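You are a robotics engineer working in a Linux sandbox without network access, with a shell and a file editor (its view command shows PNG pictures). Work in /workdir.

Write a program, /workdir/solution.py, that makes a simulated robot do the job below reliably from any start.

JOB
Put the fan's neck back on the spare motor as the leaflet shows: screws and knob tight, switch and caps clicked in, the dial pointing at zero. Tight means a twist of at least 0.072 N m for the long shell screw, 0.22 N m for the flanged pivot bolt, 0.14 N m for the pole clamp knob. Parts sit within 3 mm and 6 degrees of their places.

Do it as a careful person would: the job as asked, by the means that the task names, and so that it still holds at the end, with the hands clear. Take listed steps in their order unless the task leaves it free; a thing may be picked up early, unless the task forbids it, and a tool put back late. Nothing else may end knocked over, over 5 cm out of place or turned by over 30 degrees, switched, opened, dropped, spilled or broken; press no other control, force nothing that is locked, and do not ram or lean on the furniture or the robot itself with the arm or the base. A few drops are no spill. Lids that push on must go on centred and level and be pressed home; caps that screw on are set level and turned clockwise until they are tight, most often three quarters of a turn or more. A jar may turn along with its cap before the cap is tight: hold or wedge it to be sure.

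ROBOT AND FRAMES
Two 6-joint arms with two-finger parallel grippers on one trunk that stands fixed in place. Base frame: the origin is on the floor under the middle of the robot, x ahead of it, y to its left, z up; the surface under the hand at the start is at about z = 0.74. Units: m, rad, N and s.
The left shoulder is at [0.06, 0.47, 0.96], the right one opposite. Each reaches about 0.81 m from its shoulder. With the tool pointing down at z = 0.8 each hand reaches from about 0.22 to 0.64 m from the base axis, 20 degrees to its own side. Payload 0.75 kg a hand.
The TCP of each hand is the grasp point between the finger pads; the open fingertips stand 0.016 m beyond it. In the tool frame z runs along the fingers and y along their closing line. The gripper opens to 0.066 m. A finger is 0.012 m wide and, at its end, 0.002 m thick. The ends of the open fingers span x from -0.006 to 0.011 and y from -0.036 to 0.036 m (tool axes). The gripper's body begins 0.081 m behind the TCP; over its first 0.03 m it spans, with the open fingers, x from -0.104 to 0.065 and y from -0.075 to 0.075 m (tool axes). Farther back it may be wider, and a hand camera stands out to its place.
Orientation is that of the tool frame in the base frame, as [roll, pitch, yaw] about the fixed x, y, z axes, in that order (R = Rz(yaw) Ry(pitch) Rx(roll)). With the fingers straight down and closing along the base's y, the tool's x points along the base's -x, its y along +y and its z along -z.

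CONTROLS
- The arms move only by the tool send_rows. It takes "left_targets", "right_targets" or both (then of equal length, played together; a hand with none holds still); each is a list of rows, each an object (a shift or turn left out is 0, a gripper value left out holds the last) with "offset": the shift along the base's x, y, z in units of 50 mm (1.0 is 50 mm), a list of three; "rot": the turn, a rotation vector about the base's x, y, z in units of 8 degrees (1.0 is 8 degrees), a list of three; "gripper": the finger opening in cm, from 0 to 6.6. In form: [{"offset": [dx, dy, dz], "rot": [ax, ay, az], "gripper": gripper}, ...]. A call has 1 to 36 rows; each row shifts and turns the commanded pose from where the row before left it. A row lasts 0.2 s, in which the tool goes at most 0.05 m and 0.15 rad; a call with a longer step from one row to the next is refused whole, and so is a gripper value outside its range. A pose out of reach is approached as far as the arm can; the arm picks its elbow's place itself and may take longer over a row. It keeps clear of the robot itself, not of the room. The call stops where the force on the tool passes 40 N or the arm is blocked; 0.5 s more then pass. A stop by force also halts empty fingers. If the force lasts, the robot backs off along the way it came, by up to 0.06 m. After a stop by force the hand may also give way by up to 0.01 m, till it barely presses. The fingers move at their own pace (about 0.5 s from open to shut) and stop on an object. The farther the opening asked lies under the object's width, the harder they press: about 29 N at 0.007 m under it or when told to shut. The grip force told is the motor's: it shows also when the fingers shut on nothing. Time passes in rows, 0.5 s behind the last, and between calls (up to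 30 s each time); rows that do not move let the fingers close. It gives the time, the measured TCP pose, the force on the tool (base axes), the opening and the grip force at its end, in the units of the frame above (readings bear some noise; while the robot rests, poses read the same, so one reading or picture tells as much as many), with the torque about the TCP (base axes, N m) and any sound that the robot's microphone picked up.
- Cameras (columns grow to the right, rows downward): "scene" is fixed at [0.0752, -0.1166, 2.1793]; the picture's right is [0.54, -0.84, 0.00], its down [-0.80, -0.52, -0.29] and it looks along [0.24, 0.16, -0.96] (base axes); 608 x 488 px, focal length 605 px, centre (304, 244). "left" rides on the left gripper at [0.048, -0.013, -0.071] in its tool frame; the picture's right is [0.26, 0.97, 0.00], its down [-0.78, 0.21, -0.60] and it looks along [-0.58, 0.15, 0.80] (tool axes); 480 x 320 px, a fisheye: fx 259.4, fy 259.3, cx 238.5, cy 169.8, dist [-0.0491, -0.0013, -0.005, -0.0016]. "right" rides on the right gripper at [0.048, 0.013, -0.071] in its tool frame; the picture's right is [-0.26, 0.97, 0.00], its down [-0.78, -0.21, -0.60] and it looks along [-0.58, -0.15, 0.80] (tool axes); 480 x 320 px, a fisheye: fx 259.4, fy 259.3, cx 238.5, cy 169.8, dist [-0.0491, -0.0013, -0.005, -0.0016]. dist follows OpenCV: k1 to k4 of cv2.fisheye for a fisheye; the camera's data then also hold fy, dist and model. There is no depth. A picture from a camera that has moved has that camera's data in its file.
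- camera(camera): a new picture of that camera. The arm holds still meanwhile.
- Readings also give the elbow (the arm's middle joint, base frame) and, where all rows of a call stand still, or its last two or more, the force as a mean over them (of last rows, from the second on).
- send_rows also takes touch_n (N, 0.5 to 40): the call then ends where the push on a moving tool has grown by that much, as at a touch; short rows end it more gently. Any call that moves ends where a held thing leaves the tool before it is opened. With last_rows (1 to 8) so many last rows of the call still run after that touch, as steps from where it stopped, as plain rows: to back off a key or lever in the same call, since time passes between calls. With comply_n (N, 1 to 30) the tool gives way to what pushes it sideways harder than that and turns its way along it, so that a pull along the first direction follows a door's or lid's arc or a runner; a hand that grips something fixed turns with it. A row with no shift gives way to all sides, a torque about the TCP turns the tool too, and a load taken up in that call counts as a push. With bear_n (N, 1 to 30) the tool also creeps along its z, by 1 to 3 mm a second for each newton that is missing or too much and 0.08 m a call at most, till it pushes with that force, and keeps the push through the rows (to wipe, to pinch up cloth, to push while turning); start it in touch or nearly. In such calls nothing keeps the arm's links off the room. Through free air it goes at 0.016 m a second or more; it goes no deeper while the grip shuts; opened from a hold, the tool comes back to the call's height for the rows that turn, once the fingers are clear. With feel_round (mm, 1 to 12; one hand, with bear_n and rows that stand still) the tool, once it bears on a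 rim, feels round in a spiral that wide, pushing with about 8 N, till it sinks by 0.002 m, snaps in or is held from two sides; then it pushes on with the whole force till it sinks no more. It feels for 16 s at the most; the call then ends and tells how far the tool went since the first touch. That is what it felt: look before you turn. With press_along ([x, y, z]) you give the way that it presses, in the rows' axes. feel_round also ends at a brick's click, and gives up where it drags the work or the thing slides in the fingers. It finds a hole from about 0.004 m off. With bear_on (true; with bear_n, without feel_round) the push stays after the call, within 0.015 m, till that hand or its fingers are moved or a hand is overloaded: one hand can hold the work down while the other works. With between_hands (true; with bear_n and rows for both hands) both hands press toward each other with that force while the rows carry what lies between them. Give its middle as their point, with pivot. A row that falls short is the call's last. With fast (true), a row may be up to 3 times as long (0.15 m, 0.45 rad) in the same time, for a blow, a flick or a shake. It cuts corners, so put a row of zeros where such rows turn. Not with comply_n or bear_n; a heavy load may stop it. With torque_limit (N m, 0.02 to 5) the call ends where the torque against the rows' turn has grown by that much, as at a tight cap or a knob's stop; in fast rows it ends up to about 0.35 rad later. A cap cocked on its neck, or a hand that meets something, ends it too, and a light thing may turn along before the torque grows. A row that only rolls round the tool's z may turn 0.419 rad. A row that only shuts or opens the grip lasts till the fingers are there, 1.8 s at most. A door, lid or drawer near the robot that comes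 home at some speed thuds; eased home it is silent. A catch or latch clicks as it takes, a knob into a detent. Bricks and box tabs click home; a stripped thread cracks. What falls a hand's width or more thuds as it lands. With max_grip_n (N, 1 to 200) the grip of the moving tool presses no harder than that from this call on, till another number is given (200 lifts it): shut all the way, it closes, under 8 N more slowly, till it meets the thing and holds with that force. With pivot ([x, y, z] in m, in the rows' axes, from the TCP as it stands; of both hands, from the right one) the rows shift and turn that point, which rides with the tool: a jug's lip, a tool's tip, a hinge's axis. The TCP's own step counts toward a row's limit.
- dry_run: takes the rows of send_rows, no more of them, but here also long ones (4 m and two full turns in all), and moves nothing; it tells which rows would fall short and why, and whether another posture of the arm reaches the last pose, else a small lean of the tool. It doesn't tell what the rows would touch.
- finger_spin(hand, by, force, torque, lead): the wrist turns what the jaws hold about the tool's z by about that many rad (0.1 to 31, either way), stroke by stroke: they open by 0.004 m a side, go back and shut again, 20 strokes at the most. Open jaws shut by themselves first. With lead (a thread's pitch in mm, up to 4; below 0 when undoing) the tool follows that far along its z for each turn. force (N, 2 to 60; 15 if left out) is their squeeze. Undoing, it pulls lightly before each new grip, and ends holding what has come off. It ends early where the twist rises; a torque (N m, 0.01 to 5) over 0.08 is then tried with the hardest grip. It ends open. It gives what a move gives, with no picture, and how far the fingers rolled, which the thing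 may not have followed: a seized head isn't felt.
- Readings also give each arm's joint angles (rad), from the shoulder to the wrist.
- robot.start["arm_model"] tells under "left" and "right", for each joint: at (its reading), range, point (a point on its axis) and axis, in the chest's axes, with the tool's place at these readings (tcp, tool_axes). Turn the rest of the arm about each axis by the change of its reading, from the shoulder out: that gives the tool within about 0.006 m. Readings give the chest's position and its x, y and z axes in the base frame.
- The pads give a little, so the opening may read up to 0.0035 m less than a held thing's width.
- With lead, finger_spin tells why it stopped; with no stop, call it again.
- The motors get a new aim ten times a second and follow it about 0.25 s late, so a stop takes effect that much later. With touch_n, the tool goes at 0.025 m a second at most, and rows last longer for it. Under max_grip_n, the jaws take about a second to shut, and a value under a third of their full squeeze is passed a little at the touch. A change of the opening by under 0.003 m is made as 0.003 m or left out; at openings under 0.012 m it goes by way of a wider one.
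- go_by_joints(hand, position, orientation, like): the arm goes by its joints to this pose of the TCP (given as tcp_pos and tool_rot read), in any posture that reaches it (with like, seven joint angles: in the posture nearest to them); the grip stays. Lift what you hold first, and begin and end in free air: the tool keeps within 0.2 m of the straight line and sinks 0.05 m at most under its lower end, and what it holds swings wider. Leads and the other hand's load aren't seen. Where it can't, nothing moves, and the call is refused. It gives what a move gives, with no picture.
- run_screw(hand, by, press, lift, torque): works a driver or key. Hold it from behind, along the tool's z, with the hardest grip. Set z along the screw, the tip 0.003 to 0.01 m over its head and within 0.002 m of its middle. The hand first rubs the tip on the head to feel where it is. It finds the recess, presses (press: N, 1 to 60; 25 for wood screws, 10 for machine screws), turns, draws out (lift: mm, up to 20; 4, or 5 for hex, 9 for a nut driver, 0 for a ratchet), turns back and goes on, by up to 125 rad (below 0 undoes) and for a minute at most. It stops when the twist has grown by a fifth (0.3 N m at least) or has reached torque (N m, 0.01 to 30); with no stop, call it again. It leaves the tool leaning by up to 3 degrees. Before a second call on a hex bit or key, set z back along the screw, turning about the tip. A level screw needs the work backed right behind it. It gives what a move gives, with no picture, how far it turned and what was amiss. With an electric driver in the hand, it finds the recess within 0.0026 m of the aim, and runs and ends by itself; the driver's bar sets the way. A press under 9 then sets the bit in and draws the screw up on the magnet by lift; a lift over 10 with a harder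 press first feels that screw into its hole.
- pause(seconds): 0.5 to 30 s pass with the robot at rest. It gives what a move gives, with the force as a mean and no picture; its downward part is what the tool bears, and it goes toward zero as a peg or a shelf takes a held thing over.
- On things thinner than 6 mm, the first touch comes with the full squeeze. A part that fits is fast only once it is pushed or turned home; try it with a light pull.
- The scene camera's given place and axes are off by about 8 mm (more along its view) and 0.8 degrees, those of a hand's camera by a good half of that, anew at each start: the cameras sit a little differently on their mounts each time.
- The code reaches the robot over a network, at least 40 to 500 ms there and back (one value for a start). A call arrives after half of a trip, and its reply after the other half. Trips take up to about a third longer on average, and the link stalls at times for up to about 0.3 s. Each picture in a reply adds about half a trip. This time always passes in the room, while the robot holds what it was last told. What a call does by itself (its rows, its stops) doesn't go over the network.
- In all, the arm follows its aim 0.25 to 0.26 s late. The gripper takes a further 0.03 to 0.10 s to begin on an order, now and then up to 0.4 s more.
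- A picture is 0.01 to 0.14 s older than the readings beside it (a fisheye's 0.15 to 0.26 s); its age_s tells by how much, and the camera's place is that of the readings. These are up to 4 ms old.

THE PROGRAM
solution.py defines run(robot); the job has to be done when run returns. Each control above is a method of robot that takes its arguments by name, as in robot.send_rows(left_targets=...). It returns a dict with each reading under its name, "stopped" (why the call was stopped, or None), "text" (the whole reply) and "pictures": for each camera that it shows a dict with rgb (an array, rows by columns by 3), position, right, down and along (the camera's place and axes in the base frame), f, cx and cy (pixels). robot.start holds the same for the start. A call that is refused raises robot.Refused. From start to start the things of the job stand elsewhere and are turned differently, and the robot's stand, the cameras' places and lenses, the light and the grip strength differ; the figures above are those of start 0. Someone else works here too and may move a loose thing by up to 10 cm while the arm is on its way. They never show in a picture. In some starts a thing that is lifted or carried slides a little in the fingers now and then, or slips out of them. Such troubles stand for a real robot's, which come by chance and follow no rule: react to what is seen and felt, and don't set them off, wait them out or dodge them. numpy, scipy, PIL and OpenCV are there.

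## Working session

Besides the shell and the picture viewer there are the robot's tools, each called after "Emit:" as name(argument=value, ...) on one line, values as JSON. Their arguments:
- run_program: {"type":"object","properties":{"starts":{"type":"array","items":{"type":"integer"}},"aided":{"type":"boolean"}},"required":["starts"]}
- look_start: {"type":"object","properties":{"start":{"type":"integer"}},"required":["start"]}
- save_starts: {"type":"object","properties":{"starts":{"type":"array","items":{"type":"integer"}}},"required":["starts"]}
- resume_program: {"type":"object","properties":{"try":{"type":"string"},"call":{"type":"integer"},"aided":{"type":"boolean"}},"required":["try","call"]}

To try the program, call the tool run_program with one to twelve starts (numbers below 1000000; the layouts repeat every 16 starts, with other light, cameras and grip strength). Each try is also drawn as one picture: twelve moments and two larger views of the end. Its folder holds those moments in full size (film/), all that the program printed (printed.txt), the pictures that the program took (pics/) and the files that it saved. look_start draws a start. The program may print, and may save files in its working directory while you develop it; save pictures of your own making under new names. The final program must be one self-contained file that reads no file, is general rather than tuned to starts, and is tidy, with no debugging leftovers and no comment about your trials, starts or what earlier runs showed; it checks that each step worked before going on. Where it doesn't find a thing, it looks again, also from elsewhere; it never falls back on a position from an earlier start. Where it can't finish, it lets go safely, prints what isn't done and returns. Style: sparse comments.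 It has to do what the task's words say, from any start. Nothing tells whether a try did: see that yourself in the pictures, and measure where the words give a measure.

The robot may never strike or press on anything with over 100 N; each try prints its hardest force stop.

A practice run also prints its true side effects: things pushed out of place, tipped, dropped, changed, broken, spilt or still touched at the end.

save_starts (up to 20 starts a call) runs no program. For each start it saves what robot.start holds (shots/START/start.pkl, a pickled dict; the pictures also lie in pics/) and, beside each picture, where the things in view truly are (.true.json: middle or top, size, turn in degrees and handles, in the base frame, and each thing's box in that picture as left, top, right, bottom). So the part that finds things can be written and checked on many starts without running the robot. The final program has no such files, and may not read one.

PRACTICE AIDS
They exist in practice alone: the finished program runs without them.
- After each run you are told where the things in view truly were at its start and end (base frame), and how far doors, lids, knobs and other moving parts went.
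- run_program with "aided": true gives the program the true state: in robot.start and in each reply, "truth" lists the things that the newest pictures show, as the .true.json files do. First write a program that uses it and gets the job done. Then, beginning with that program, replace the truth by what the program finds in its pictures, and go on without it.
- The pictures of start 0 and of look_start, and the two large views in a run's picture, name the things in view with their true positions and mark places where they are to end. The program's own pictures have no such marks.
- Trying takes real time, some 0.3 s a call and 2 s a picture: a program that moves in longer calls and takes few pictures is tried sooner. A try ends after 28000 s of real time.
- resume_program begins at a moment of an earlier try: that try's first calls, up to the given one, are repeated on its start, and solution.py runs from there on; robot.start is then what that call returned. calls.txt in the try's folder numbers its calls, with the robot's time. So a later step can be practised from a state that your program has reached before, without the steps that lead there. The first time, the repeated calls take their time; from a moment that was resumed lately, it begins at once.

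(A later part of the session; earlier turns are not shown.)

```bash
cd /workdir; cat src/g_hands.py
```

```text
# ---------------------------------------------------------------- taking and setting down

EMPTY = 0.2 * MM


def peck(misses):
    """How far aside to aim after so many misses."""
    return turn(EZ, 137.5 * misses)[:3, 0] * 0.6 * MM * max(misses % 16 - 2, 0) ** 0.5


def shank_merits(picture, poses):
    """How well a screw's shank lies on edges and ends where they end, for a stack of its poses in the camera's frame."""
    tip, axis = poses[:, None, :3, 3], poses[:, None, :3, 2]
    across, arc = unit(np.cross(tip, axis)) * 2.4 * MM, np.linspace(0, np.pi, 12)[:, None]
    shank, strengths, lengths = tip + axis * np.linspace(0, 34, 40)[:, None] * MM, [], []
    for points in (shank + across, shank - across, tip + across * np.cos(arc) + np.cross(across, axis) * np.sin(arc)):
        uv = picture.project(points)
        steps = np.diff(uv, axis=1)
        strengths.append(sum(picture.support(uv[:, 1:] - steps / 2, steps[..., ::-1] * [1, -1], blur) / 255 for blur in (0, 1)))
        lengths.append(np.linalg.norm(steps, axis=-1))
    usual = (strengths[0] + strengths[1])[:, 15:].mean(1).max() / 2 + 1e-3
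    return sum(weight * ((strength / usual - 0.45) * length).sum(1) for strength, length, weight in zip(strengths, lengths, (1, 1, 2)))


class Hands(Room):
    """Looks, takes parts and sets them down."""

    def parked(self, arm):
        return arm.nominal_joints(pose([0.3, arm.shoulder[1], TABLE + 0.27]) @ DOWN)

    def go(self, arm, T, opening=None):
        for other in self.arms:
            if other is not arm and other.held is None:
                self.park(other)
        q = arm.joints(T)
        if not arm.allows(q):
            raise Trouble("that lies out of reach")
        self.travel(arm, q, opening)

    def park(self, arm):
        if np.abs(arm.q - self.parked(arm))[:3].max() > 0.1:
            self.travel(arm, np.r_[self.parked(arm)[:5], np.clip(arm.q[5], -0.5, 0.5)])

    def sight_bench(self, picture):
        arm = picture.arm
        arm.place(picture)
        search = WIDE_SEARCH if len(arm.sightings) < 10 else {}
        return arm.learn(picture, self.bench.T, arm.compare(picture, self.bench.shape, self.bench.T, self.things(self.bench), **search))

    def look(self, arm):
        picture = arm.picture()
        if arm.held is not None:
            picture.blockers.append((arm.held.shape, inv(arm.eye(None)) @ arm.grasp))
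        self.sight_bench(picture)
        return picture

    def refine(self, part, pictures, mm, degrees, blurs=(2, 1)):
        fit = Fit(part.shape, part.T, part.doubt(part.T, mm, degrees, rolled=10), pictures, self.things(part), blurs)
        note("refine", part, pictures, fit)
        if fit.count > 20 and fit.score > 0.25:
            part.T = fit.T
        return fit

    def check_grasp(self, arm, picture, *guesses):
        """Measures how the held part sits in the fingers. It may have slid there, a big part farther than a small one."""
        def fitted(grasp, blurs, mm, degrees):
            return Fit(part.shape, tool @ grasp, part.doubt(grasp, mm, degrees, PAD), [picture], self.things(), blurs)

        def merit(fit):
            between_pads = part.shape.distance(apply(inv(fit.T) @ tool, pads)).min(1).max() < 1.5 * MM
            return (fit.score - 0.1) * min(fit.count, 1.2 * usual) ** 0.5 * between_pads

        part, tool, slide = arm.held, arm.true(picture.q), min(arm.width / (10 * MM), 2.5)
        pads = np.array([HAND[:18:2, :3] + EY * side * arm.width / 2 for side in (1, -1)])
        picture.blockers.pop()
        fit = fitted(arm.grasp, (2, 1), (0.3 * slide + 0.1, 0.25, 0.3 * slide + 0.1), (1.2, 2.5, 1.5))
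        usual = max(fit.count, 40)
        far = [shift(z=z * slide) @ about(PAD, EY * a * DEG) @ arm.grasp for z, a in ((-2.4, 0), (2.4, 0), (4.8, 0), (0, -18), (0, 18))]
        for grasps, odds in () if part.slender else (((arm.grasp, *guesses), 1.2), (far, 1.4)):
            slid = max((fitted(grasp, (3, 2, 1), (slide - 0.3, 0.3, slide - 0.3), (1.7 * slide, 10, 2.5)) for grasp in grasps), key=merit)
            if merit(slid) > odds * merit(fit) + 0.5:
                fit = slid
        note("grasp", part, [picture], fit, tool @ arm.grasp)
        if fit.count > 15 and fit.score > 0.2:
            arm.grasp = inv(tool) @ fit.T
        elif arm.width < EMPTY:
            raise Trouble(f"the {part.name} isn't in the fingers")
        picture.blockers.append((part.shape, inv(arm.eye(None)) @ arm.grasp))

    def check_screw(self, arm):
        """Measures how a held screw hangs, from either side of where the hand is, since the hole below would pass for its tip."""
        part, here, pictures = arm.held, arm.tool, []
        for side in (1, -1):
            arm.glide(here @ shift(y=13 * side), rest=1)
            pictures.append(self.look(arm))
        pitches, yaws = (a.ravel() * DEG for a in np.meshgrid(np.arange(-40, 40.1, 0.5), np.arange(-4, 4.1, 0.4)))
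        grasps = pose(PAD) @ spun(0, yaws) @ spun(1, pitches) @ pose(-PAD) @ arm.grasp
        merits = sum(shank_merits(picture, inv(arm.eye(None)) @ grasps) for picture in pictures)
        grasp = grasps[(merits - 2 * np.log1p((pitches / (5 * DEG)) ** 2)).argmax()]
        riding = [copy.copy(picture) for picture in pictures]
        for picture in riding:
            picture.T, picture.blockers = arm.eye(arm.q), picture.blockers[:2]
        fit = Fit(part.shape, arm.tool @ grasp, part.doubt(grasp, 0.3, (0.5, 0.7, 1.5), PAD), riding, [], (), (2, 1.5))
        note("grasp", part, riding, fit, arm.tool @ arm.grasp, "merit %.0f" % merits.max())
        arm.grasp = inv(arm.tool) @ fit.T
        return pictures

    def seat_of(self, key):
        seat = SEATS[key]
        return self.parts.get(seat.base, self.bench).T @ seat.T

    def check_seat(self, arm, key):
        """Measures afresh what the hand holds and the shell that bears a part's seat."""
        if arm.held is not None and arm.held.slender:
            pictures = self.check_screw(arm)
        else:
            pictures = [self.look(arm)]
            if arm.held is not None:
                self.check_grasp(arm, *pictures)
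        if SEATS[key].base:
            shell, level = self.parts[SEATS[key].base], self.seat_of(SEATS[key].base)
            shell.T = level @ exp(log(inv(level) @ shell.T) * [1, 1, 0.5, 0.5, 0.5, 1])
            self.refine(shell, pictures, (0.4, 0.7, 0.2), 0.3)
        return pictures

    def hover(self, arm, T, opening, least=25 * MM):
        """The lowest pose over T from which the hand can travel; where straight up lies out of reach, the shoulder alone lifts it."""
        heights = least + np.arange(0, 60, 5) * MM
        q = arm.joints(np.array([lifted(T, height) for height in heights]))
        q = np.where(arm.allows(q)[:, None], q, arm.joints(T) - np.outer(heights / REACH, np.eye(6)[1]))
        above = arm.true(q[self.clearance(arm, q, opening, self.things(), arm.load, 18 * MM).argmax()])
        return above if apply(T, PAD)[2] > TABLE + 62 * MM or self.in_hole(arm, T) else self.aslant(arm, T, opening, above)

    def in_hole(self, arm, T):
        return arm.held is not None and self.distance(apply(T, arm.load), [(self.bench.shape, self.bench.T)]).min() < -3 * MM

    def aslant(self, arm, T, opening, above):
        """Where something overhangs the way from T to a pose above and on upward, the end of a better way."""
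        def spare(end):
            q = arm.joints(np.array([between(T, end, share) for share in np.linspace(0, 1, 21)]))
            reached, q = arm.allows(q[-1]), np.vstack([q, q[-1] + np.linspace(0.02, 0.12, 6)[:, None] * RISE])
            return self.clearance(arm, q, opening, self.things(), arm.load, 18 * MM) - (arm.stretch(q) > REACH) - ~reached

        def worth(end):
            room = spare(end)
            return np.minimum(room - 5 * MM, 0).sum() + room[20:].min() / 2 - norm((end - T)[:3, 3]) / 30

        room = spare(above)
        if (room > np.minimum(np.maximum.accumulate(room), np.repeat([4, 10], [21, 6]) * MM) - 1 * MM).all():
            return above
        ways = itertools.product((30, 45, 65), (25, 45, 70), range(0, 360, 30))
        return max([above, *(pose(turn(EZ, yaw)[:3, :3] @ [aside, 0, up] * MM) @ T for up, aside, yaw in ways)], key=worth)

    def stance(self, point, tip=TIP, hover=30 * MM, arms=None, roll=0.0):
        """The arm and the pose with which a tip of the tool reaches a point most upright."""
        aslant = pose(R=rot(np.cross(unit(tip + EZ * self.busy.links[2]), EZ))) @ pose(-tip)
        for lean in np.arange(0, 30, 0.5):
            for arm in sorted(arms or self.arms, key=lambda arm: norm(point - arm.shoulder)):
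                T = pose(point) @ turn(EZ, heading(point - arm.shoulder)) @ turn(EY, -lean) @ DOWN @ spun(2, roll) @ aslant
                if arm.stretch(arm.joints(lifted(T, hover))) < REACH - 3 * MM:
                    return arm, T
        raise Trouble("that lies out of reach")

    def roomiest(self, arm, T, least, most, things, enough=2 * MM):
        """The widest opening for which the fingers have room."""
        openings = np.minimum(np.linspace(most, least, 7), WIDEST)
        return openings[self.clearance(arm, np.tile(arm.joints(T), (7, 1)), openings, things, enough=enough).round(4).argmax()]

    def come_down(self, arm, T, above, point=PAD, opening=None, within=0.45 * MM):
        """Stops a height over T, from where a dip takes a point of the tool to its place."""
        q = arm.joints(T)
        before = arm.true(q + np.eye(6)[1] * above / arm.jacobian(q, point)[2, 1])
        if arm.height(before) > 12 * MM:
            arm.glide(lifted(before, 8 * MM), 12 * MM, opening=opening)
        if opening is not None or norm(apply(before - arm.tool, point)) > 2.5 * MM:
            arm.glide(before, 3 * MM, opening=opening)
        arm.settle(T, point, within)
        note("settled", arm, T, point)

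    def edge_in(self, arm, T, opening, things):
        """Where the way down to T is narrow, goes most of it in small, exact steps."""
        way = np.array([between(arm.tool, T, share) for share in np.linspace(0, 1, 4 + int(arm.height(T) / (6 * MM)))])[1:-2]
        narrow = self.clearance(arm, arm.joints(way), opening, things) < 2 * MM
        for step in way[max(narrow.argmax() - 1, 0):] if narrow.any() else ():
            arm.glide(step, 12 * MM, opening=opening)
            arm.trim(step)
            note("gripped", arm, step, PAD)
            if arm.height(step) > 4 * MM:
                raise Trouble("something is in the hand's way")

    def take(self, part, take):
        """Measures a loose part from close by and picks it up."""
        arm, before, width = take.arm, part.T, part.widths[take.grip]
        above = self.hover(arm, lifted(take.tool, 10 * MM), min(take.opening + 4 * MM, WIDEST), 20 * MM)
        self.go(arm, above, self.roomiest(arm, above, take.opening, WIDEST, self.things(), 15 * MM))
        if self.refine(part, [self.look(arm)], (1.5, 1.5, 0.5), (0.7, 0.7, 3)).score < 0.19:
            raise Trouble(f"the {part.name} isn't where it was")
        T = part.T @ inv(before) @ take.tool
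        if 4 < part.fold < ROUND or not arm.allows(arm.joints(T)):
            T = pose(apply(T, PAD) - apply(take.tool, PAD)) @ take.tool
        opening = self.roomiest(arm, T, take.opening - 2 * MM, take.opening + 9 * MM, self.things(part))
        part.fumbles.append(T)
        self.edge_in(arm, T, opening, self.things(part))
        self.come_down(arm, T, 5 * MM, opening=opening, within=0.7 * MM)
        arm.dip(T)
        arm.grip(0)
        note("gripped", arm, T, PAD)
        if arm.width < 0.5 * width - 4 * MM or arm.width > take.opening:
            raise Trouble(f"the {part.name} isn't in the fingers")
        lying = inv(arm.tool) @ part.T
        grip = max(part.turns @ part.grips[take.grip], key=lambda grip: np.trace(lying @ grip))
        arm.held, arm.grasp, arm.span = part, pose((apply(lying @ grip, PAD) - PAD) * [1, 0, 1]) @ inv(grip), arm.width
        if self.in_hole(arm, arm.tool):
            arm.draw_out(18 * MM, 3 * MM)
        arm.glide(self.hover(arm, lifted(T, arm.height(T)), width, 30 * MM - arm.height(T)), 10 * MM, rest=1)
        self.check_grasp(arm, self.look(arm), lying)
        part.fumbles.clear()

    def placing(self, arm, poses, lead, costs=0, leans=(2, 4, 6)):
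        """The handiest of some poses for the held part, or None. At need it leans about its point `lead`, as if turned in the fingers."""
        for lean, rise in ((0, 1), (0, 4), *((lean, 4) for lean in leans)):
            tools = np.concatenate([poses @ inv(arm.grasp) @ about(apply(arm.grasp, lead), EY * way * lean * DEG) for way in (1, -1)])
            cost = self.effort(arm, lifted(tools, rise * MM), arm.width + 4 * MM, self.things(), 35).reshape(2, -1) + costs
            if np.isfinite(cost).any():
                return tools[(cost.ravel() + 0.05 * np.abs(arm.joints(tools)[:, 5] - arm.q[5])).argmin()] @ arm.grasp
        return None

    def sink(self, arm, depth, point=PAD, pace=4 * MM):
        """Lowers the tool straight by a depth, or till it bears."""
        T = lifted(arm.tool, -depth)
        for _ in range(20):
            left = arm.height(T)
            if left < 4 * MM or arm.bears():
                break
            arm.glide(lifted(T, max(left - pace, 2 * MM)), 2 * MM, free=False)
            note("sink", arm, T, PAD)
        return arm.dip(T, point, 2)

    def press(self, arm, force, point):
        """Bears straight down through a point of the tool till a click or a force, then eases off."""
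        aim = arm.aim
        with contextlib.suppress(Trouble):
            for _ in range(8):
                missing = force - arm.force[2]
                if missing < 1.5 or arm.clicked:
                    break
                arm.play([arm.aim - arm.jacobian(arm.q, point)[2] * min(0.8 * missing, 10) / STIFFNESS])
                note("press", arm, arm.tool, PAD)
            arm.play([aim])

    def withdraw(self, arm):
        """Stops bearing, opens the jaws a little, lifts them clear and opens them as far as there is room."""
        if arm.bears():
            arm.nudge(np.zeros(6), relax=True)
        T, things = arm.tool, self.things()
        if arm.held is not None:
            arm.held.T, arm.held = T @ arm.grasp, None
        with contextlib.suppress(Trouble):
            arm.grip(self.roomiest(arm, T, arm.width + 6 * MM, arm.width + 14 * MM, things))
        above = self.hover(arm, T, WIDEST, 25 * MM)
        arm.glide(above, 8 * MM)
        arm.grip(self.roomiest(arm, above, arm.width, WIDEST, self.things(), 10 * MM))

    def set_down(self, arm, stops):
        """Sets the held part down at the best of the stops, and makes sure of how it lies."""
        part, (poses, _, remaining) = arm.held, stops
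        costs = np.repeat(np.minimum(remaining, 30), part.fold)
        goal = self.placing(arm, np.concatenate(poses), part.shape.middle, costs, (4, 8, 15, 25, 40, 60))
        T = self.stance(poses[0, 0, :3, 3], arms=[arm])[1] if goal is None else goal @ inv(arm.grasp)
        jaws = HAND[:, :3] + HAND[:, 3:4] * EY * arm.width
        T = lifted(T, TABLE - min(apply(T @ arm.grasp, part.points)[:, 2].min(), apply(T, jaws)[:, 2].min()))
        self.go(arm, self.hover(arm, T, arm.width))
        self.come_down(arm, T, 5 * MM, within=3 * MM)
        arm.dip(lifted(T, -1 * MM), ticks=2)
        self.withdraw(arm)
        part.T = part.settled(part.T, TABLE)
        if self.refine(part, [self.look(arm)], (2, 2, 0.1), (0.1, 0.1, 5)).score < 0.25:
            raise Trouble(f"the {part.name} doesn't lie as it was set down")
```

```bash
cd /workdir; cat src/h_search.py
```

```text
# ---------------------------------------------------------------- looking for things

HIGH_VIEWS = ((0.33, 0.20, -10, 15), (0.42, 0.36, -80, 10), (0.50, 0.22, -150, 25), (0.33, 0.06, 40, 10))
# The switch takes the dial one way round only, but its four sides look alike. Its zero is taken to be on the side that it lies on,
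# or if it stands, on the side that needs the least turn. Its x axis points away from that side.
AS_FOUND = np.outer([0, -1, 3, 0], [1, 0, 0, 0])
# What a fit has to be worth.
LIKELY, SURE = 1.25, 2.1


def pointing(T, pictures):
    """The dial's pose, turned so that its x axis lies along the white stripe."""
    turns = spun(2, np.arange(0, 360, 3) * DEG)
    spokes = (T @ turns @ np.array([[r * MM, 0, 23 * MM, 1] for r in (6, 8, 10, 12, 14)]).T).transpose(0, 2, 1)[..., :3]
    brightness = np.zeros(len(turns))
    for picture in pictures:
        uv = picture.project(apply(inv(picture.T), spokes)).astype("f4")
        blue = cv2.remap(picture.rgb, uv, None, cv2.INTER_LINEAR)[..., 2].astype(float)
        brightness += np.median(blue - np.maximum(np.roll(blue, 7, 0), np.roll(blue, -7, 0)), 1)
    return T @ turns[brightness.argmax()]


def likeness(tints, colour):
    return 1 / (1 + (((tints[..., 1:] - colour) / [0.3, 1.5]) ** 2).sum(-1) ** 2)


def template(shape, rest):
    """Points in a resting shape, and points of free air beside it; thin limbs get more than their share."""
    step = np.clip(shape.radius / 20, 1.2 * MM, 2.5 * MM)
    corners = apply(rest, list(itertools.product(*zip(shape.low, shape.high))))
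    plan = lattice(corners.min(0) - 9 * MM, corners.max(0) + 9 * MM, step) * [1, 1, 0]
    points = plan[:, :, None] + np.arange(step / 2, corners[:, 2].max(), step)[:, None] * EZ
    solid = shape.distance(apply(inv(rest), points)) < 0
    aside = ndimage.distance_transform_edt(~solid.any(2))[..., None] * step
    beside = (aside > 3.5 * MM) & (ndimage.distance_transform_edt(~solid) * step < 7.5 * MM)
    bulk = ndimage.gaussian_filter(solid * 1.0, 4 * MM / step)
    order = np.random.default_rng(0).exponential(size=solid.shape) * np.where(solid, bulk, 1)
    return [points[where][order[where].argsort()[:int(4000 * shape.radius)]] for where in (solid, beside)]


@functools.cache
def templates(part):
    rests = [pose(apply(rest, part.shape.middle) * [-1, -1, 0]) @ rest for rest in part.rests]
    return [(rest, template(part.shape, rest)) for rest in rests]


def stencil(part):
    """A template in the part's own frame."""
    rest, points = templates(part)[0]
    return [apply(inv(rest), p) for p in points]


class Volume:
    """Voxels over the table, with the share to which pictures show something there, its redness and its brightness."""

    STEP, LEVELS = 2.5 * MM, 30

    def __init__(self, ground, pictures, wood, pale, things):
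        """Before the wood anything shows, before the pale things only what is dark or red."""
        self.ground, self.views = ground, []
        for picture in pictures:
            depth = picture.depth_map([wood, *pale], things)
            bare_wood = picture.depth_map([wood], things) if pale else depth
            _, bare, far = picture.pixels(ground[::4, ::4].reshape(-1, 3), bare_wood)
            if len(far) > 30:
                tints = picture.tints(bare)
                tints[..., 0] *= (bare_wood > 0) | (tints[..., 1] > 0.15) | (tints[..., 2] < -1.1)
                self.views.append((picture, depth, tints))
        rough = self.sample(ground[::2, ::2, None] + np.array([3, 10, 20])[:, None] * MM * EZ)[..., 0].max(-1)
        rough = cv2.resize(rough, None, fx=2, fy=2)[:ground.shape[0], :ground.shape[1]]
        near = ndimage.distance_transform_edt(rough < 0.2) * self.STEP + (ground[..., 2] > TABLE + 47 * MM)
        self.places = np.c_[np.argwhere(near < 10 * MM), ((ground[near < 10 * MM, 2] - TABLE) / self.STEP).round().astype(int)]
        feet = ground[near < 16 * MM] * [1, 1, 0] + TABLE * EZ
        self.voxels = np.zeros((*ground.shape[:2], self.LEVELS, 3), "f4")
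        self.voxels[near < 16 * MM] = self.sample(feet[:, None] + (np.arange(self.LEVELS)[:, None] + 0.5) * self.STEP * EZ, 0.4)

    def sample(self, points, unseen=0.0):
        flat = points.reshape(-1, 3)
        sums, weights = np.zeros((len(flat), 3), "f4"), np.full(len(flat), 0.03, "f4")
        sums[:, 0] = weights * (1 - unseen) ** 2
        for picture, depth, tints in self.views:
            ids, pixels, far = picture.pixels(flat, depth)
            values, weight = tints[pixels], np.minimum(0.22 / far, 1) ** 3
            values[:, 0] = (1 - values[:, 0]) ** 2
            sums[ids] += values * weight[:, None]
            weights[ids] += weight
        sums /= weights[:, None]
        sums[:, 0] = 1 - np.sqrt(sums[:, 0])
        return sums.reshape(points.shape)

    def merits(self, part, points):
        """For each place, how well a template laid there agrees with what shows."""
        strides = np.array([self.voxels.shape[1] * self.LEVELS, self.LEVELS, 1])
        voxels, places = self.voxels.reshape(-1, 3), (self.places @ strides)[:, None]
        inner, outer = (np.floor(p / self.STEP + [0.5, 0.5, 0]).astype(int) @ strides for p in points)
        first = voxels.take(places + inner[:16], 0, mode="clip").mean(1)
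        merits = likeness(first, part.colour)
        likely = merits * first[:, 0] > 0.15
        inside, outside = (voxels.take(3 * (places[likely] + offsets), mode="clip").mean(1) for offsets in (inner, outer))
        merits[likely] *= inside - outside
        return merits * likely

    def guesses(self, part, count):
        """The likeliest poses of a part in each way that it can rest, each with its template."""
        for rest, points in templates(part) if len(self.places) else ():
            fold = part.fold if abs(rest[2, 2]) > 0.99 else 1
            yaws = np.arange(0, 360 / fold, 15 if part.shape.radius < 0.05 else 6)
            merits = np.array([self.merits(part, [apply(turn(EZ, yaw), p) for p in points]) for yaw in yaws])
            least = max(0.1, 0.35 * merits.max())
            for _ in range(count):
                i, j = np.unravel_index(merits.argmax(), merits.shape)
                near = np.linalg.norm(self.places[:, :2] - self.places[j, :2], axis=1) * self.STEP < max(part.shape.radius, 22 * MM)
                for yaw in yaws[i] + np.array([0, 180, 90, -90] if fold == 1 else [0]):
                    i, j = np.unravel_index((merits * near * (np.abs(wrap(yaws - yaw)) < 40)[:, None]).argmax(), merits.shape)
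                    if merits[i, j] > least and near[j]:
                        yield pose(self.ground[tuple(self.places[j, :2])]) @ turn(EZ, yaws[i]) @ rest, [apply(inv(rest), p) for p in points]
                merits[:, near] = 0

    def showing(self, point, count=4):
        """The pictures that show a point from nearest."""
        found = [p for p, depth, _ in self.views if len(p.pixels(point[None], depth)[0])]
        return sorted(found, key=lambda p: norm(p.T[:3, 3] - point))[:count]


class Search(Hands):
    def register(self, arm, pictures):
        """Finds the cradle in an arm's first pictures and calibrates the arm on it; tells whether they agree."""
        if self.bench.T is None:
            guesses = [pose(p) for p in lattice((0.43, -0.02), (0.56, 0.41), 0.06).reshape(-1, 3)]
        else:
            guesses = [self.bench.T @ shift(x, y) for x, y in ((0, 0), (30, 0), (-30, 0), (0, 30), (0, -30))]
        for yaw in (0, -12, 12, -24, 24):
            fits = [(arm.compare(p, self.bench.shape, T @ turn(EZ, yaw), [], **WIDE_SEARCH), p) for p in pictures for T in guesses]
            fit, best = max(fits, key=lambda found: (found[0].score - 0.2) * found[0].count ** 0.5)
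            note("register", fit.score, fit.count, np.array(sorted([f.score * 100 for f, _ in fits if f.count > 100])[::-1]))
            if fit.score > 0.3 and fit.count > 150:
                break
        else:
            return False
        first = self.bench.T is None
        if first:
            self.bench.T = pose([*fit.T[:2, 3], TABLE]) @ turn(EZ, heading(fit.T[:3, 0]))
        agreed = arm.learn(best, self.bench.T, fit) + sum(self.sight_bench(p) for p in pictures if p is not best)
        for _ in range(3 * first):
            self.bench.T = arm.recentre() @ self.bench.T
        self.driver.T = self.bench.T @ DRIVER_HOLE
        return agreed >= 3

    def volume(self, pictures, low, high, pale=()):
        return Volume(self.floor(lattice(low, high, Volume.STEP)), pictures, (self.wood, self.bench.T), pale, self.things())

    def find_leaflet(self, pictures):
        """Slides the leaflet's foot about till it covers no wood and has wood before and beside it."""
        rough, self.leaflet.T = self.leaflet.T, None
        low = rough[:2, 3] - (0.2, 0.32)
        volume = self.volume(pictures, low, low + (0.36, 0.5))
        covered = volume.sample(volume.ground, 0.5)[..., 0]
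        guesses = np.array([rough @ shift(x, y) @ turn(EZ, a) for x in range(-10, 150, 6) for y in range(-50, 70, 10) for a in range(-16, 17, 2)])
        merits = 0
        for sign, x, y in ((1, -90, -202), (-1, -103, -218)):
            points = np.vstack([line((x, y, 0), (x, 100, 0), 8), line((x, y, 0), (0, y, 0), 8)])[:, :3]
            cells = ((guesses[:, :2, :3] @ points.T + guesses[:, :2, 3:] - low[:, None]) / Volume.STEP).transpose(1, 0, 2)
            merits = merits + sign * ndimage.map_coordinates(covered, cells, order=0, cval=0.5).mean(1)
        note("leaflet", merits.max())
        self.leaflet.T, self.leaflet.sure = guesses[merits.argmax()] if merits.max() > 0.3 else rough, True

    def weigh(self, part, guesses, volume, askew=False):
        """Fits a part from each of the guesses, and tells what the passable fits are worth."""
        mm, degrees, blurs = (2.5, 7, (3, 2, 1)) if askew else ((2.5, 2.5, 0.7), (0.7, 0.7, 10), (2, 1))
        for T, (inner, outer) in guesses:
            views = volume.showing(apply(T, part.shape.middle) + 8 * MM * EZ)
            if part is self.parts["dial"]:
                T = pointing(T, views)
            fit = Fit(part.shape, T, part.doubt(T, mm, degrees), views, self.things(), blurs)
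            if fit.count > 90 and fit.score > 0.17:
                filled = volume.sample(apply(fit.T, np.vstack([inner, outer])), 0.4)[:, 0]
                merit = filled[:len(inner)].mean() - filled[len(inner):].mean()
                yield (fit.score - 0.12) * fit.count ** 0.3 + 2 * merit - askew, part, fit, views

    def identify(self, parts, volume):
        """Gives each of the parts the pose that the pictures bear out best, if any."""
        found = []
        for part in parts:
            guesses = list(volume.guesses(part, 3 + 24 // len(parts) if part.shape.radius < 0.05 else 3))
            for thing, hole in ((self.parts["knob"], KNOB_HOLE), (self.driver, DRIVER_HOLE)):
                if part is thing:
                    guesses += [(self.bench.T @ hole @ turn(EZ, a), template(part.shape, np.eye(4))) for a in (0, 22)]
            found += self.weigh(part, guesses, volume)
        note("found", found)
        for worth, part, fit, views in sorted(found, key=lambda f: -f[0]):
            if part.T is None and worth > LIKELY and not self.clashes(part, fit.T):
                leaning = Fit(part.shape, fit.T, part.doubt(fit.T, (1.5, 1.5, 2.5), (12, 12, 5)), views, self.things(), (2, 1, 1))
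                part.T, part.sure = part.facing(leaning.T if leaning.score > 1.2 * fit.score else fit.T, AS_FOUND), worth > SURE

    def slanted(self, part, volume, middle):
        """Distinct poses about a point, at any slant, in which a part rests on something and best fills what shows there."""
        def merits(poses):
            cells = ((p @ poses[:, :3, :3].transpose(0, 2, 1) + poses[:, None, :3, 3] - cube[0, 0, 0]) / step for p in points)
            inside, outside, gaps = (ndimage.map_coordinates(v, c.transpose(2, 0, 1), order=0) for v, c in zip((shown, shown, room), cells))
            return inside.mean(1) - outside.mean(1) - np.maximum(np.abs(gaps.min(1)) - step / 2, 0) / (30 * MM)

        def shaken(poses, share, turns):
            poses = poses @ pose(part.shape.middle) @ turns @ pose(-part.shape.middle)
            poses[:, :3, 3] += self.random.normal(0, share * part.shape.radius, (len(poses), 3))
            return poses

        points, step = [*(p[:100] for p in stencil(part)), part.points[::1 + len(part.points) // 150]], part.shape.radius / 14
        cube = middle + (np.indices((64, 64, 64)).transpose(1, 2, 3, 0) - 32) * step
        room = np.minimum(self.distance(cube, self.things(), 10 * MM), cube[..., 2] - TABLE)
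        shown = volume.sample(cube, 0.4)[..., 0] * (room > -1 * MM)
        yaws, heights, rolls = self.random.uniform(-1, 1, (3, 1500))
        poses = shaken(pose(middle - part.shape.middle), 0.25, spun(2, np.pi * yaws) @ spun(1, np.arccos(heights)) @ spun(2, np.pi * rolls))
        scores = merits(poses)
        for share in np.linspace(0.12, 0.04, 25):
            a, b, c = self.random.normal(0, 3 * DEG, (3, len(poses)))
            tried = shaken(poses, share, spun(0, a) @ spun(1, b) @ spun(2, c))
            new = merits(tried)
            poses[new > scores], scores = tried[new > scores], np.maximum(scores, new)
        for _ in range(60):
            T = poses[scores.argmax()]
            yield T
            scores[np.einsum("nij,mij->nm", poses[:, :3, :3], (T @ part.alike)[:, :3, :3]).max(1) > 1 + 2 * np.cos(14 * DEG)] -= 9

    def rummage(self, part, pictures, low, high):
        """Looks for a part that may be propped on something or lie on the work itself, where most of its colour shows."""
        shells = [(p.shape, p.T) for p in self.parts.values() if p.fitted and p.colour == WHITE]
        before, part.T = part.T, None
        volume = self.volume(pictures, low, high, [(self.bench.shape, self.bench.T), *shells] * (part.colour[1] < 0))
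        points = lattice(low, high, 5 * MM)[:, :, None] + np.arange(2.5, 160, 5)[:, None] * MM * EZ
        gaps = np.minimum(self.distance(points, self.things()), points[..., 2] - TABLE)
        near, amount, guesses, found = (gaps > 0) & (gaps < part.shape.radius), np.zeros(gaps.shape), [], []
        tints = volume.sample(points[near])
        amount[near] = tints[:, 0] ** 2 * likeness(tints, part.colour)
        amount = ndimage.gaussian_filter(amount, part.shape.radius / (15 * MM))
        for _ in range(2):
            middle = points[np.unravel_index(amount.argmax(), amount.shape)]
            note("peak", middle, amount.max())
            guesses += self.slanted(part, volume, middle)
            amount[np.linalg.norm(points - middle, axis=-1) < 1.5 * part.shape.radius] = 0
        for _ in range(4):
            found = sorted([*found, *self.weigh(part, zip(guesses, itertools.repeat(stencil(part))), volume, askew=True)], key=lambda f: -f[0])
            guesses = [fit.T for _, _, fit, _ in found[:6]]
        note("found", found)
        note("rummaged", float(found[0][0]) if found else 0)
        worth = found[0][0] if found else 0
        part.T, part.sure = (part.facing(guesses[0], AS_FOUND), worth > SURE) if worth > LIKELY else (before, False)

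    def locate(self, pictures, low, high, strayed=None):
        """Looks in a patch of the table for all parts that have no pose: the big ones first, the faint steel ones last."""
        for wanted in ((WHITE,), (BLACK, GREY, RED, BROWN, ORANGE), (STEEL,)):
            parts, before = [], None
            while parts != before:
                before, parts = parts, [p for p in (*self.parts.values(), self.driver) if p.T is None and p.colour in wanted]
                if parts and parts != before:
                    self.identify(parts, self.volume(pictures, low, high))
        if strayed and (strayed.T is None or not strayed.sure):
            self.rummage(strayed, pictures, low, high)

    def find_screws(self, pictures, least):
        """Looks for the screws in their rack."""
        for key, hole in SCREW_HOLES.items():
            part, T = self.parts[key], self.bench.T @ hole
            if part.T is None:
                nearest = sorted(pictures, key=lambda p: -len(p.visible(part.shape, T, self.things())))[:4]
                fit = Fit(part.shape, T, part.doubt(T, 0.7, 0.5), nearest, self.things(), (2, 1))
                note("rack", fit.score, fit.count)
                if fit.score >= least:
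                    part.T, part.sure = T, fit.score > 0.25

    def clashes(self, part, T):
        """Whether a part at that pose would share its place with another."""
        def covers(a, A, b, B):
            gap = apply(inv(A) @ B, b.middle) - a.middle
            return norm(gap) < 12 * MM or (np.abs(gap) < 0.4 * (a.high - a.low)).all()

        others = [(p.shape, p.T) for p in self.parts.values() if p.T is not None and p.shape.radius < 0.05]
        return any(covers(part.shape, T, *other) or covers(*other, part.shape, T) for other in others)

    def floor(self, points):
        """The points, moved up or down onto the table or the fixture that stands there."""
        local = apply(inv(self.bench.T), points.reshape(-1, 3)) * [1, 1, 0]
        origin = local.mean(0) + 8 * EZ
        rays = unit(local - origin)
        depth = np.minimum(self.bench.shape.hit(origin, rays), -8 / rays[:, 2])
        return apply(self.bench.T, origin + rays * depth[:, None]).reshape(points.shape)

    def viewpoints(self, low, high, count=220):
        """Pairs of an arm and joint values from which its camera can safely look down on a patch."""
        found = []
        for arm in self.free_arms():
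            draws = self.random.uniform([*low - 0.06, TABLE + 0.08, -np.pi, -0.5, -0.45], [*high + 0.03, TABLE + 0.25, np.pi, 0.8, 0.45], (3000, 6))
            tools = spun(2, draws[:, 3]) @ spun(1, draws[:, 4]) @ spun(0, draws[:, 5]) @ DOWN
            tools[:, :3, 3] = draws[:, :3]
            q = arm.joints(tools)
            q = q[arm.allows(q) & (arm.stretch(q) < REACH - 15 * MM) & (np.abs(q[:, 5]) < 2.6) & (np.abs(q[:, 3]) < 1)][:2 * count]
            if len(q):
                found += [(arm, v) for v in q[self.clearance(arm, q, WIDEST, self.things(), enough=30 * MM) > 29 * MM][:count]]
        return found

    def coverage(self, arm, q, cells, sharp):
        """How well a picture from there would show each of the cells: fully from the distance `sharp` or nearer."""
        picture = copy.copy(arm.lens)
        picture.q, picture.width, picture.blockers = q, WIDEST, []
        arm.place(picture)
        X, rays = apply(inv(picture.T), cells), cells - picture.T[:3, 3]
        distance = np.linalg.norm(X, axis=1)
        worth = np.minimum((sharp / distance) ** 2, 1) * -rays[:, 2] / distance * picture.inside(picture.project(X), 20) * (distance < 0.42)
        ids = np.flatnonzero(worth)
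        for aside in (-6 * MM, 6 * MM):
            worth[ids] *= ~picture.hidden(X[ids] + aside * EX, self.things(self.leaflet))
        return worth

    def tour(self, cells, need, count, sharp):
        """Takes pictures that between them show the cells in need, and lessens the need by what they show."""
        pool = self.viewpoints(cells[need > 0, :2].min(0), cells[need > 0, :2].max(0))
        worths = np.array([self.coverage(arm, q, cells, sharp) for arm, q in pool])
        eyes = np.array([arm.eye(q)[:3, 3] for arm, q in pool])
        chosen, fresh, pictures = [], np.ones(len(pool)), []
        for _ in range(min(count, len(pool))):
            best = int(((worths @ need + 1e-6) * fresh).argmax())
            chosen.append(pool[best])
            need *= 1 - 0.7 * worths[best]
            fresh = np.minimum(fresh, np.linalg.norm(eyes - eyes[best], axis=1) / 0.1)
        while chosen:
            chosen.sort(key=lambda view: (view[0] is not self.busy, np.abs(view[1] - view[0].q) @ [3, 3, 3, 1, 1, 1]))
            arm, q = chosen.pop(0)
            with contextlib.suppress(Trouble):
                self.go(arm, arm.true(q), WIDEST)
            pictures.append(self.look(arm))
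        for picture in pictures:
            picture.arm.place(picture)
        return pictures

    def patch(self, middle, size):
        """The corners of a square about a point, cut to the part of the table where things can lie, and cells on it."""
        corners = apply(self.bench.T, np.array([[TOP[0][0], -620, 0], [230, 540, 0]]) * MM)[:, :2]
        middle = np.clip(middle[:2], *corners)
        low, high = np.clip([middle - size, middle + size], *corners)
        cells = self.floor(lattice(low, high, 0.01 + 0.01 * min(size, 0.6))).reshape(-1, 3)
        return low, high, cells[cells[:, 2] < TABLE + 47 * MM] + 8 * MM * EZ

    def seek(self, middle, size, count, pictures=(), strayed=None):
        """Looks over a patch till all parts are found, or one that has strayed, and more closely at whatever else shows there."""
        wanted = [strayed] if strayed else self.parts.values()
        low, high, cells = self.patch(middle, size)
        need = np.exp(-(np.linalg.norm(cells - middle, axis=1) / size) ** 2)
        pictures = [*pictures, *self.tour(cells, need, count, 0.25)]
        if not self.leaflet.sure:
            self.find_leaflet(pictures)
        for again in (True, True, False):
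            for picture in pictures:
                picture.arm.place(picture)
            self.find_screws(pictures, 0 if again else 0.2)
            self.locate(pictures, low, high, strayed)
            doubtful = [part for part in wanted if part.T is None or not part.sure]
            if not again or not doubtful:
                break
            if all(part.T is not None for part in doubtful):
                spots = np.array([part.over(part.T, 4 * MM) for part in doubtful])
                pictures += self.tour(spots, np.ones(len(spots)), 1 + len(spots), 0.14)
                for part in doubtful:
                    part.T = None
                self.find_screws(pictures, 0.2)
                self.locate(pictures, low, high, strayed)
                if all(part.T is not None for part in doubtful):
                    break
            unexplained = self.volume(pictures, low, high).voxels[..., 0].max(2)
            index = ((cells[:, :2] - low) / Volume.STEP).T
            need += ndimage.map_coordinates(ndimage.maximum_filter(unexplained, 5), index, order=0) > 0.45
            pictures += self.tour(cells, need, 2 + count // 3, 0.18)
        return all(part.T is not None for part in wanted)

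    def regain(self, part):
        """Finds a part that has been moved or dropped, and checks on its loose neighbours."""
        middle = apply(self.seat_of("lower") if part.T is None else part.T, part.shape.middle)
        for size, count in ((0.14, 3), (0.3, 6), (1.2, 14)):
            low, high, _ = self.patch(middle, size)
            before = {p: p.T for p in (part, *self.parts.values())
                      if p is part or p.T is not None and not p.fitted and np.all((p.T[:2, 3] > low + 0.03) & (p.T[:2, 3] < high - 0.03))}
            for p in before:
                p.T = None
            found = self.seek(middle, size, count, strayed=part)
            for p, T in before.items():
                p.T = T if p.T is None else p.facing(p.T, AS_FOUND if T is None else T)
            if found:
                return
        raise Trouble(f"the {part.name} can't be found")

    def survey(self):
        """Calibrates both arms on the cradle and finds all parts."""
        for arm in self.arms:
            arm.jump(self.parked(arm))
        pictures = self.calibrate(self.arms[0], 1) + self.calibrate(self.arms[1], -1)
        self.leaflet.T = self.bench.T @ shift(140, 340)
        self.seek(apply(self.bench.T, [-0.08, -0.15, 0]), 0.75, 14, pictures)
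        for part in self.parts.values():
            if part.T is None:
                with contextlib.suppress(Trouble):
                    self.regain(part)

    def calibrate(self, arm, side):
        known = self.bench.T
        for aside in (0, -0.05, 0.05):
            pictures = []
            for x, y, yaw, lean in HIGH_VIEWS:
                self.go(arm, pose([x, side * (y + aside), TABLE + 0.28]) @ turn(EZ, side * yaw + 400 * aside) @ turn(EY, lean) @ DOWN, WIDEST)
                pictures.append(arm.picture())
                arm.sight_fingers(pictures[-1])
            for picture in pictures:
                arm.place(picture)
            if self.register(arm, pictures):
                return pictures
            arm.forget()
            self.bench.T = known
        raise Trouble("the cradle with the motor can't be found")
```

```bash
cd /workdir; cat src/f_room.py
```

```text
# ---------------------------------------------------------------- finding a way

FAR = 40 * MM
# The joints' way straight up from a place.
RISE = np.array([0, -1, 0, 0, 1, 0])


def lattice(low, high, step):
    """Points on the table, rows along x and columns along y."""
    x, y = np.meshgrid(np.arange(low[0], high[0], step), np.arange(low[1], high[1], step), indexing="ij")
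    return np.stack([x, y, np.full(x.shape, TABLE)], -1)


Take = collections.namedtuple("Take", "cost arm grip tool opening", defaults=[None] * 4)


class Room:
    """What stands where, and which moves keep clear of it."""

    def __init__(self, robot):
        self.robot = robot
        self.arms = [Arm(robot, "left"), Arm(robot, "right")]
        fixtures = cradle_shape() + stands_shape()
        self.wood = fixtures + Shape([box(*TOP, (-20, 0))])
        self.bench = Thing(fixtures + motor_shape() + surroundings_shape())
        self.leaflet = Thing(leaflet_shape())
        self.trunk = Thing(Shape([box((-150, 182), 1260, (700, 832))]), np.eye(4))
        self.parts = make_parts()
        self.driver = Part("screwdriver", driver_shape(), 4, BLACK, pinch(109, 27), (87,))
        self.hand, self.busy = hand_shape(), self.arms[0]
        self.random = np.random.default_rng(0)

    def things(self, *but):
        """All that stands round the busy hand, among it the other hand if that holds something out."""
        but += (self.busy.held,)
        known = (self.bench, self.leaflet, self.trunk, self.driver, *self.parts.values())
        found = [(p.shape, p.T) for p in known if p.T is not None and p not in but]
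        return found + [(self.hand, arm.tool) for arm in self.arms if arm.held is not None and arm is not self.busy]

    def free_arms(self):
        return [arm for arm in self.arms if arm.held is None]

    def distance(self, points, things, limit=FAR):
        """From points to the nearest of the things, up to a limit."""
        flat = points.reshape(-1, 3)
        out = np.full(len(flat), limit)
        for shape, T in things:
            ids = np.flatnonzero(((flat - apply(T, shape.middle)) ** 2).sum(1) < (shape.radius + limit) ** 2)
            local = apply(inv(T), flat[ids])
            close = (local.max(0, initial=-9) > shape.lows - limit) & (local.min(0, initial=9) < shape.highs + limit)
            for i in np.flatnonzero(close.all(1)):
                near = ((local > shape.lows[i] - limit) & (local < shape.highs[i] + limit)).all(1)
                if near.any():
                    out[ids[near]] = np.minimum(out[ids[near]], shape.solids[i].distance(local[near]))
        return out.reshape(points.shape[:-1])

    def clearance(self, arm, q, opening, things, load=None, enough=10 * MM):
        """The least room to spare around the hand, the forearm and a load, for a stack of joint values."""
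        elbow, wrist, tool = (arm.base(arm.errors) @ T for T in arm.chain(q + arm.errors[6:12]))
        local = HAND[:, :3] + HAND[:, 3:4] * EY * (np.zeros(len(q)) + opening)[:, None, None]
        local[..., 1] *= -np.sign(arm.shoulder[1])
        needs = HAND[:, 4]
        if load is not None:
            local, needs = np.concatenate([local, np.tile(load, (len(q), 1, 1))], 1), np.r_[needs, np.zeros(len(load))]
        points = local @ tool[:, :3, :3].transpose(0, 2, 1) + tool[:, None, :3, 3]
        forearm = wrist[:, None, :3, 3] + np.linspace(0, 0.7, 7)[:, None] * (elbow - wrist)[:, None, :3, 3]
        points, needs = np.concatenate([points, forearm], 1), np.r_[needs, np.linspace(41, 52, 7) * MM]
        spare = np.minimum((points[..., 2] - TABLE - needs + 4 * np.maximum(points[..., 2] - TABLE - needs, 0)).min(1), enough)
        for group in (needs < 11 * MM, needs >= 11 * MM):
            gaps = self.distance(points[:, group], things, needs[group].max() + enough) - needs[group]
            spare = np.minimum(spare, gaps.min(1))
        return spare

    def effort(self, arm, tools, openings, things, sloping=14, least=0.0):
        """A cost for each tool pose; infinite where the hand can't come down to it or its jaws slope too much."""
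        cost = np.full(len(tools), np.inf)
        tilt, slope = np.arccos(np.clip(-tools[:, 2, 2], -1, 1)) / DEG, np.abs(tools[:, 2, 1]) / (sloping * DEG)
        ids = np.flatnonzero((tilt < 63) & (slope < 1))
        q, above = arm.joints(tools[ids]), arm.joints(lifted(tools[ids], 35 * MM))
        stretch = np.maximum(arm.stretch(q), arm.stretch(above))
        cost[ids] = ((tilt[ids] / 32) ** 2 + 5 * slope[ids] ** 2 + 0.03 * q[:, 5] ** 2 + np.exp((0.2 - q[:, 4]) / 0.12)
                     + 2 * np.exp((stretch - REACH) / (8 * MM)))
        ok = arm.allows(q) & arm.allows(above) & (np.abs(q[:, 5]) < 2.9) & (stretch < REACH - 3 * MM)
        for joints, weight in ((q, 0.6), (above, 0.4)):
            if ok.any():
                spare = self.clearance(arm, joints[ok], (np.zeros(len(tools)) + openings)[ids[ok]], things, enough=5 * MM)
                cost[ids[ok]] += weight * (1 - spare / (5 * MM)) ** 2 + np.minimum(spare / MM, 0) ** 2
                ok[ok] = spare >= least
        cost[ids[~ok]] = np.inf
        return cost

    def grip_costs(self, part, poses, things, seated=False):
        """For each arm and each of a part's grips the least cost over equivalent poses, and the tool pose that has it."""
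        tools, openings = np.concatenate(poses[:, None] @ part.grips), np.tile(part.widths, len(poses)) + (4 if seated else 9) * MM
        cost = np.array([self.effort(arm, tools, openings, things) for arm in self.arms]) + part.misgivings(tools)
        if seated and part.slender:
            cost += [arm.unsteadiness(arm.joints(tools)) for arm in self.arms]
        cost = cost.reshape(2, len(poses), -1)
        return cost.min(1) + part.dislikes / 2, tools[cost.argmin(1) * len(part.grips) + range(len(part.grips))]

    def snatch_costs(self, arm, part, pads, grips, changes, things):
        """Costs, tool poses and openings for grips that are skewed, sloped, pitched and shifted by shares of what they bear."""
        skews, slopes, widths = changes[:, 0] * part.askews[grips] * DEG, changes[:, 1] * 30 * DEG, part.widths[grips]
        headings, aslant = np.arctan2(pads[:, 1, 1], pads[:, 0, 1]), np.arccos(np.cos(skews) * np.cos(slopes))
        tools = spun(2, headings + skews) @ spun(1, slopes) @ spun(2, -headings) @ pads @ spun(1, changes[:, 2] * 6 * DEG)
        tools[:, :3, 3] = pads[:, :3, 3] + (tools[:, :3, 0] * changes[:, 3:4] + tools[:, :3, 2] * changes[:, 4:]) * widths[:, None] / 4
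        tools, openings = tools @ pose(-PAD), np.minimum((widths + 14 * MM * np.sin(aslant)) / np.cos(aslant) + 7 * MM, WIDEST)
        cost = self.effort(arm, tools, openings, [*things, (part.shape, part.T)], 32, -15 * MM)
        ok = np.isfinite(cost)
        cost += part.dislikes[grips] + part.misgivings(tools) + (skews / 0.45) ** 2 + 2 * (changes[:, 3:] ** 2).sum(1)
        cost[ok] += (5 * MM / part.bite(tools[ok], widths[ok])) ** 2
        ok = cost < cost.min() + 5
        if ok.any():
            cost[ok] += np.minimum((self.clearance(arm, arm.joints(tools[ok]), widths[ok], things, enough=1 * MM) / MM - 1) ** 2, 5)
        return cost, tools, openings

    def snatch(self, part, things, rounds=9):
        """The cheapest way found to take a part, be it askew or off its middle, which will do for moving it to a better place."""
        pads, best = (part.T @ part.turns)[:, None] @ part.grips @ pose(PAD), Take(25)
        upright = np.argwhere((pads[..., 2, 2] < -0.4) & (np.abs(pads[..., 2, 1]) < 0.14 + np.abs(pads[..., 2, 1]).min(0)))
        for arm in sorted(self.free_arms(), key=lambda arm: norm(arm.shoulder - part.T[:3, 3])) if len(upright) else ():
            picks, changes = upright[:0], np.zeros((0, 5))
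            for tries in range(rounds):
                if best.cost < 1.5 + 0.4 * tries:
                    break
                varied = np.repeat(changes, 20, 0) + self.random.normal(0, 0.12, (20 * len(changes), 5))
                picks = np.vstack([np.repeat(picks, 20, 0), self.random.choice(upright, 1500 if len(picks) or not tries else 20000)])
                changes = np.vstack([np.clip(varied, -1, 1), self.random.uniform(-1, 1, (len(picks) - len(varied), 5)) ** (1 if tries else 3)])
                cost, tools, openings = self.snatch_costs(arm, part, pads[tuple(picks.T)], picks[:, 1], changes, things)
                if cost.min() < best.cost:
                    best = Take(cost.min(), arm, *(values[cost.argmin()] for values in (picks[:, 1], tools, openings)))
                kept = cost.argsort()[:min(np.isfinite(cost).sum(), 25)]
                picks, changes = picks[kept], changes[kept]
        return best if best.arm else Take(np.inf)

    def stops(self, part, seats, things, sides=(0, 0.07, -0.07, 0.22, -0.2)):
        """Ways to set a part down at roomy places: the equivalent poses, their grips' costs, and the cost from there to a seat."""
        front = apply(self.bench.T, EX * TOP[0][0] * MM)[0]
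        points = lattice((max(front + 0.05, 0.26), -0.36), (0.48, 0.55), 0.01).reshape(-1, 3)
        room = self.distance(points + np.array([3, 60])[:, None, None] * MM * EZ, things, part.shape.radius + 32 * MM).min(0)
        stays = [(stay, 5 * abs(stay[2, 2] - part.resting(stay)[2, 2])) for stay in part.stays]
        if not any(part.same_side_up(part.T, stay) for stay in part.stays):
            stays.append((part.resting(part.T), 2))
        stops, dislikes = [], []
        for side in sides:
            spot = points[(5 * room - np.hypot(points[:, 0] - 0.32, points[:, 1] - side)).argmax()]
            room = room - (np.linalg.norm(points - spot, axis=1) < 0.045)
            for stay, dislike in stays:
                for yaw in np.arange(0, 360 / (part.fold if abs(stay[2, 2]) > 0.99 else 1), 45):
                    T = turn(EZ, yaw) @ stay
                    stops.append(pose(spot - apply(T, part.shape.middle) * [1, 1, 0]) @ T @ part.turns)
                    dislikes.append(1 + dislike)
        there = np.array([self.grip_costs(part, poses, things)[0] for poses in stops])
        onward = self.grip_costs(part, seats, self.things(part), seated=True)[0]
        for _ in range(3):
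            remaining = (there + onward).min((1, 2)) + dislikes
            onward = np.minimum(onward, (there + remaining[:, None, None]).min(0))
        return np.array(stops), there, remaining

    def route(self, part, seats):
        """How to take a part on its cheapest way to a seat, and the stops if it has to be set down between."""
        things, stops = self.things(part), None
        first, tools = self.grip_costs(part, part.T @ part.turns, things)
        total = first + self.grip_costs(part, seats, things, seated=True)[0]
        if total.min() > 1.5:
            stops = _, there, remaining = self.stops(part, seats, things)
            via = first + (there + remaining[:, None, None]).min(0)
            moved = remaining[[part.same_side_up(part.T, T) for T in stops[0][:, 0]]].min() + 2
            if moved < min(via.min(), total.min()):
                take = self.snatch(part, things)
                if take.cost + moved < min(via.min(), total.min()):
                    return take, stops
            total, stops = (via, stops) if via.min() < total.min() else (total, None)
        side, grip = np.unravel_index(total.argmin(), total.shape)
        return Take(first[side, grip] if np.isfinite(total.min()) else np.inf, self.arms[side], grip,
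                    tools[side, grip], part.widths[grip] + 7 * MM), stops

    def way(self, arm, goal, width):
        """A path to joint values over and round whatever stands between."""
        load, things = arm.load, self.things()
        ends = self.clearance(arm, np.array([arm.q, goal]), width, things, load, 25 * MM)
        ways = []
        for swing, rise in itertools.product((0, 0.3, -0.3), (0, 0.06, 0.12, 0.2, 0.3, 0.45, 0.6)):
            stops = [arm.q, *(np.clip(q + rise * (RISE + swing * np.eye(6)[0]), *arm.limits) for q in (arm.q, goal) if rise), goal]
            path = sum((arm.paced(a, b) for a, b in zip(stops, stops[1:])), [])
            fine = np.vstack([np.linspace(a, b, 2, endpoint=False) for a, b in zip([arm.q, *path], path)])
            gone = np.r_[0, np.cumsum(np.abs(np.diff(fine, axis=0)) @ [0.5, 0.5, 0.35, 0.2, 0.2, 0.1])]
            wanted = np.minimum(np.minimum(ends[0] + gone / 5, ends[1] + (gone[-1] - gone) / 5), 25 * MM) - 3 * MM
            spare = self.clearance(arm, fine, width, things, load, 25 * MM)
            if spare.min() > min(ends.min(), 0) - 3 * MM:
                if (spare > wanted).all():
                    return path
                ways.append(((spare - wanted / 2).min() + spare.min(), path))
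        if not ways:
            raise Trouble("there is no clear way")
        return max(ways, key=lambda way: way[0])[1]

    def travel(self, arm, goal, opening=None):
        self.busy = arm
        if opening is not None and opening < arm.width - 8 * MM:
            arm.grip(opening)
        arm.follow(self.way(arm, goal, max(arm.width, opening or 0)), opening, free=False)
        arm.nudge(np.zeros(6))
```

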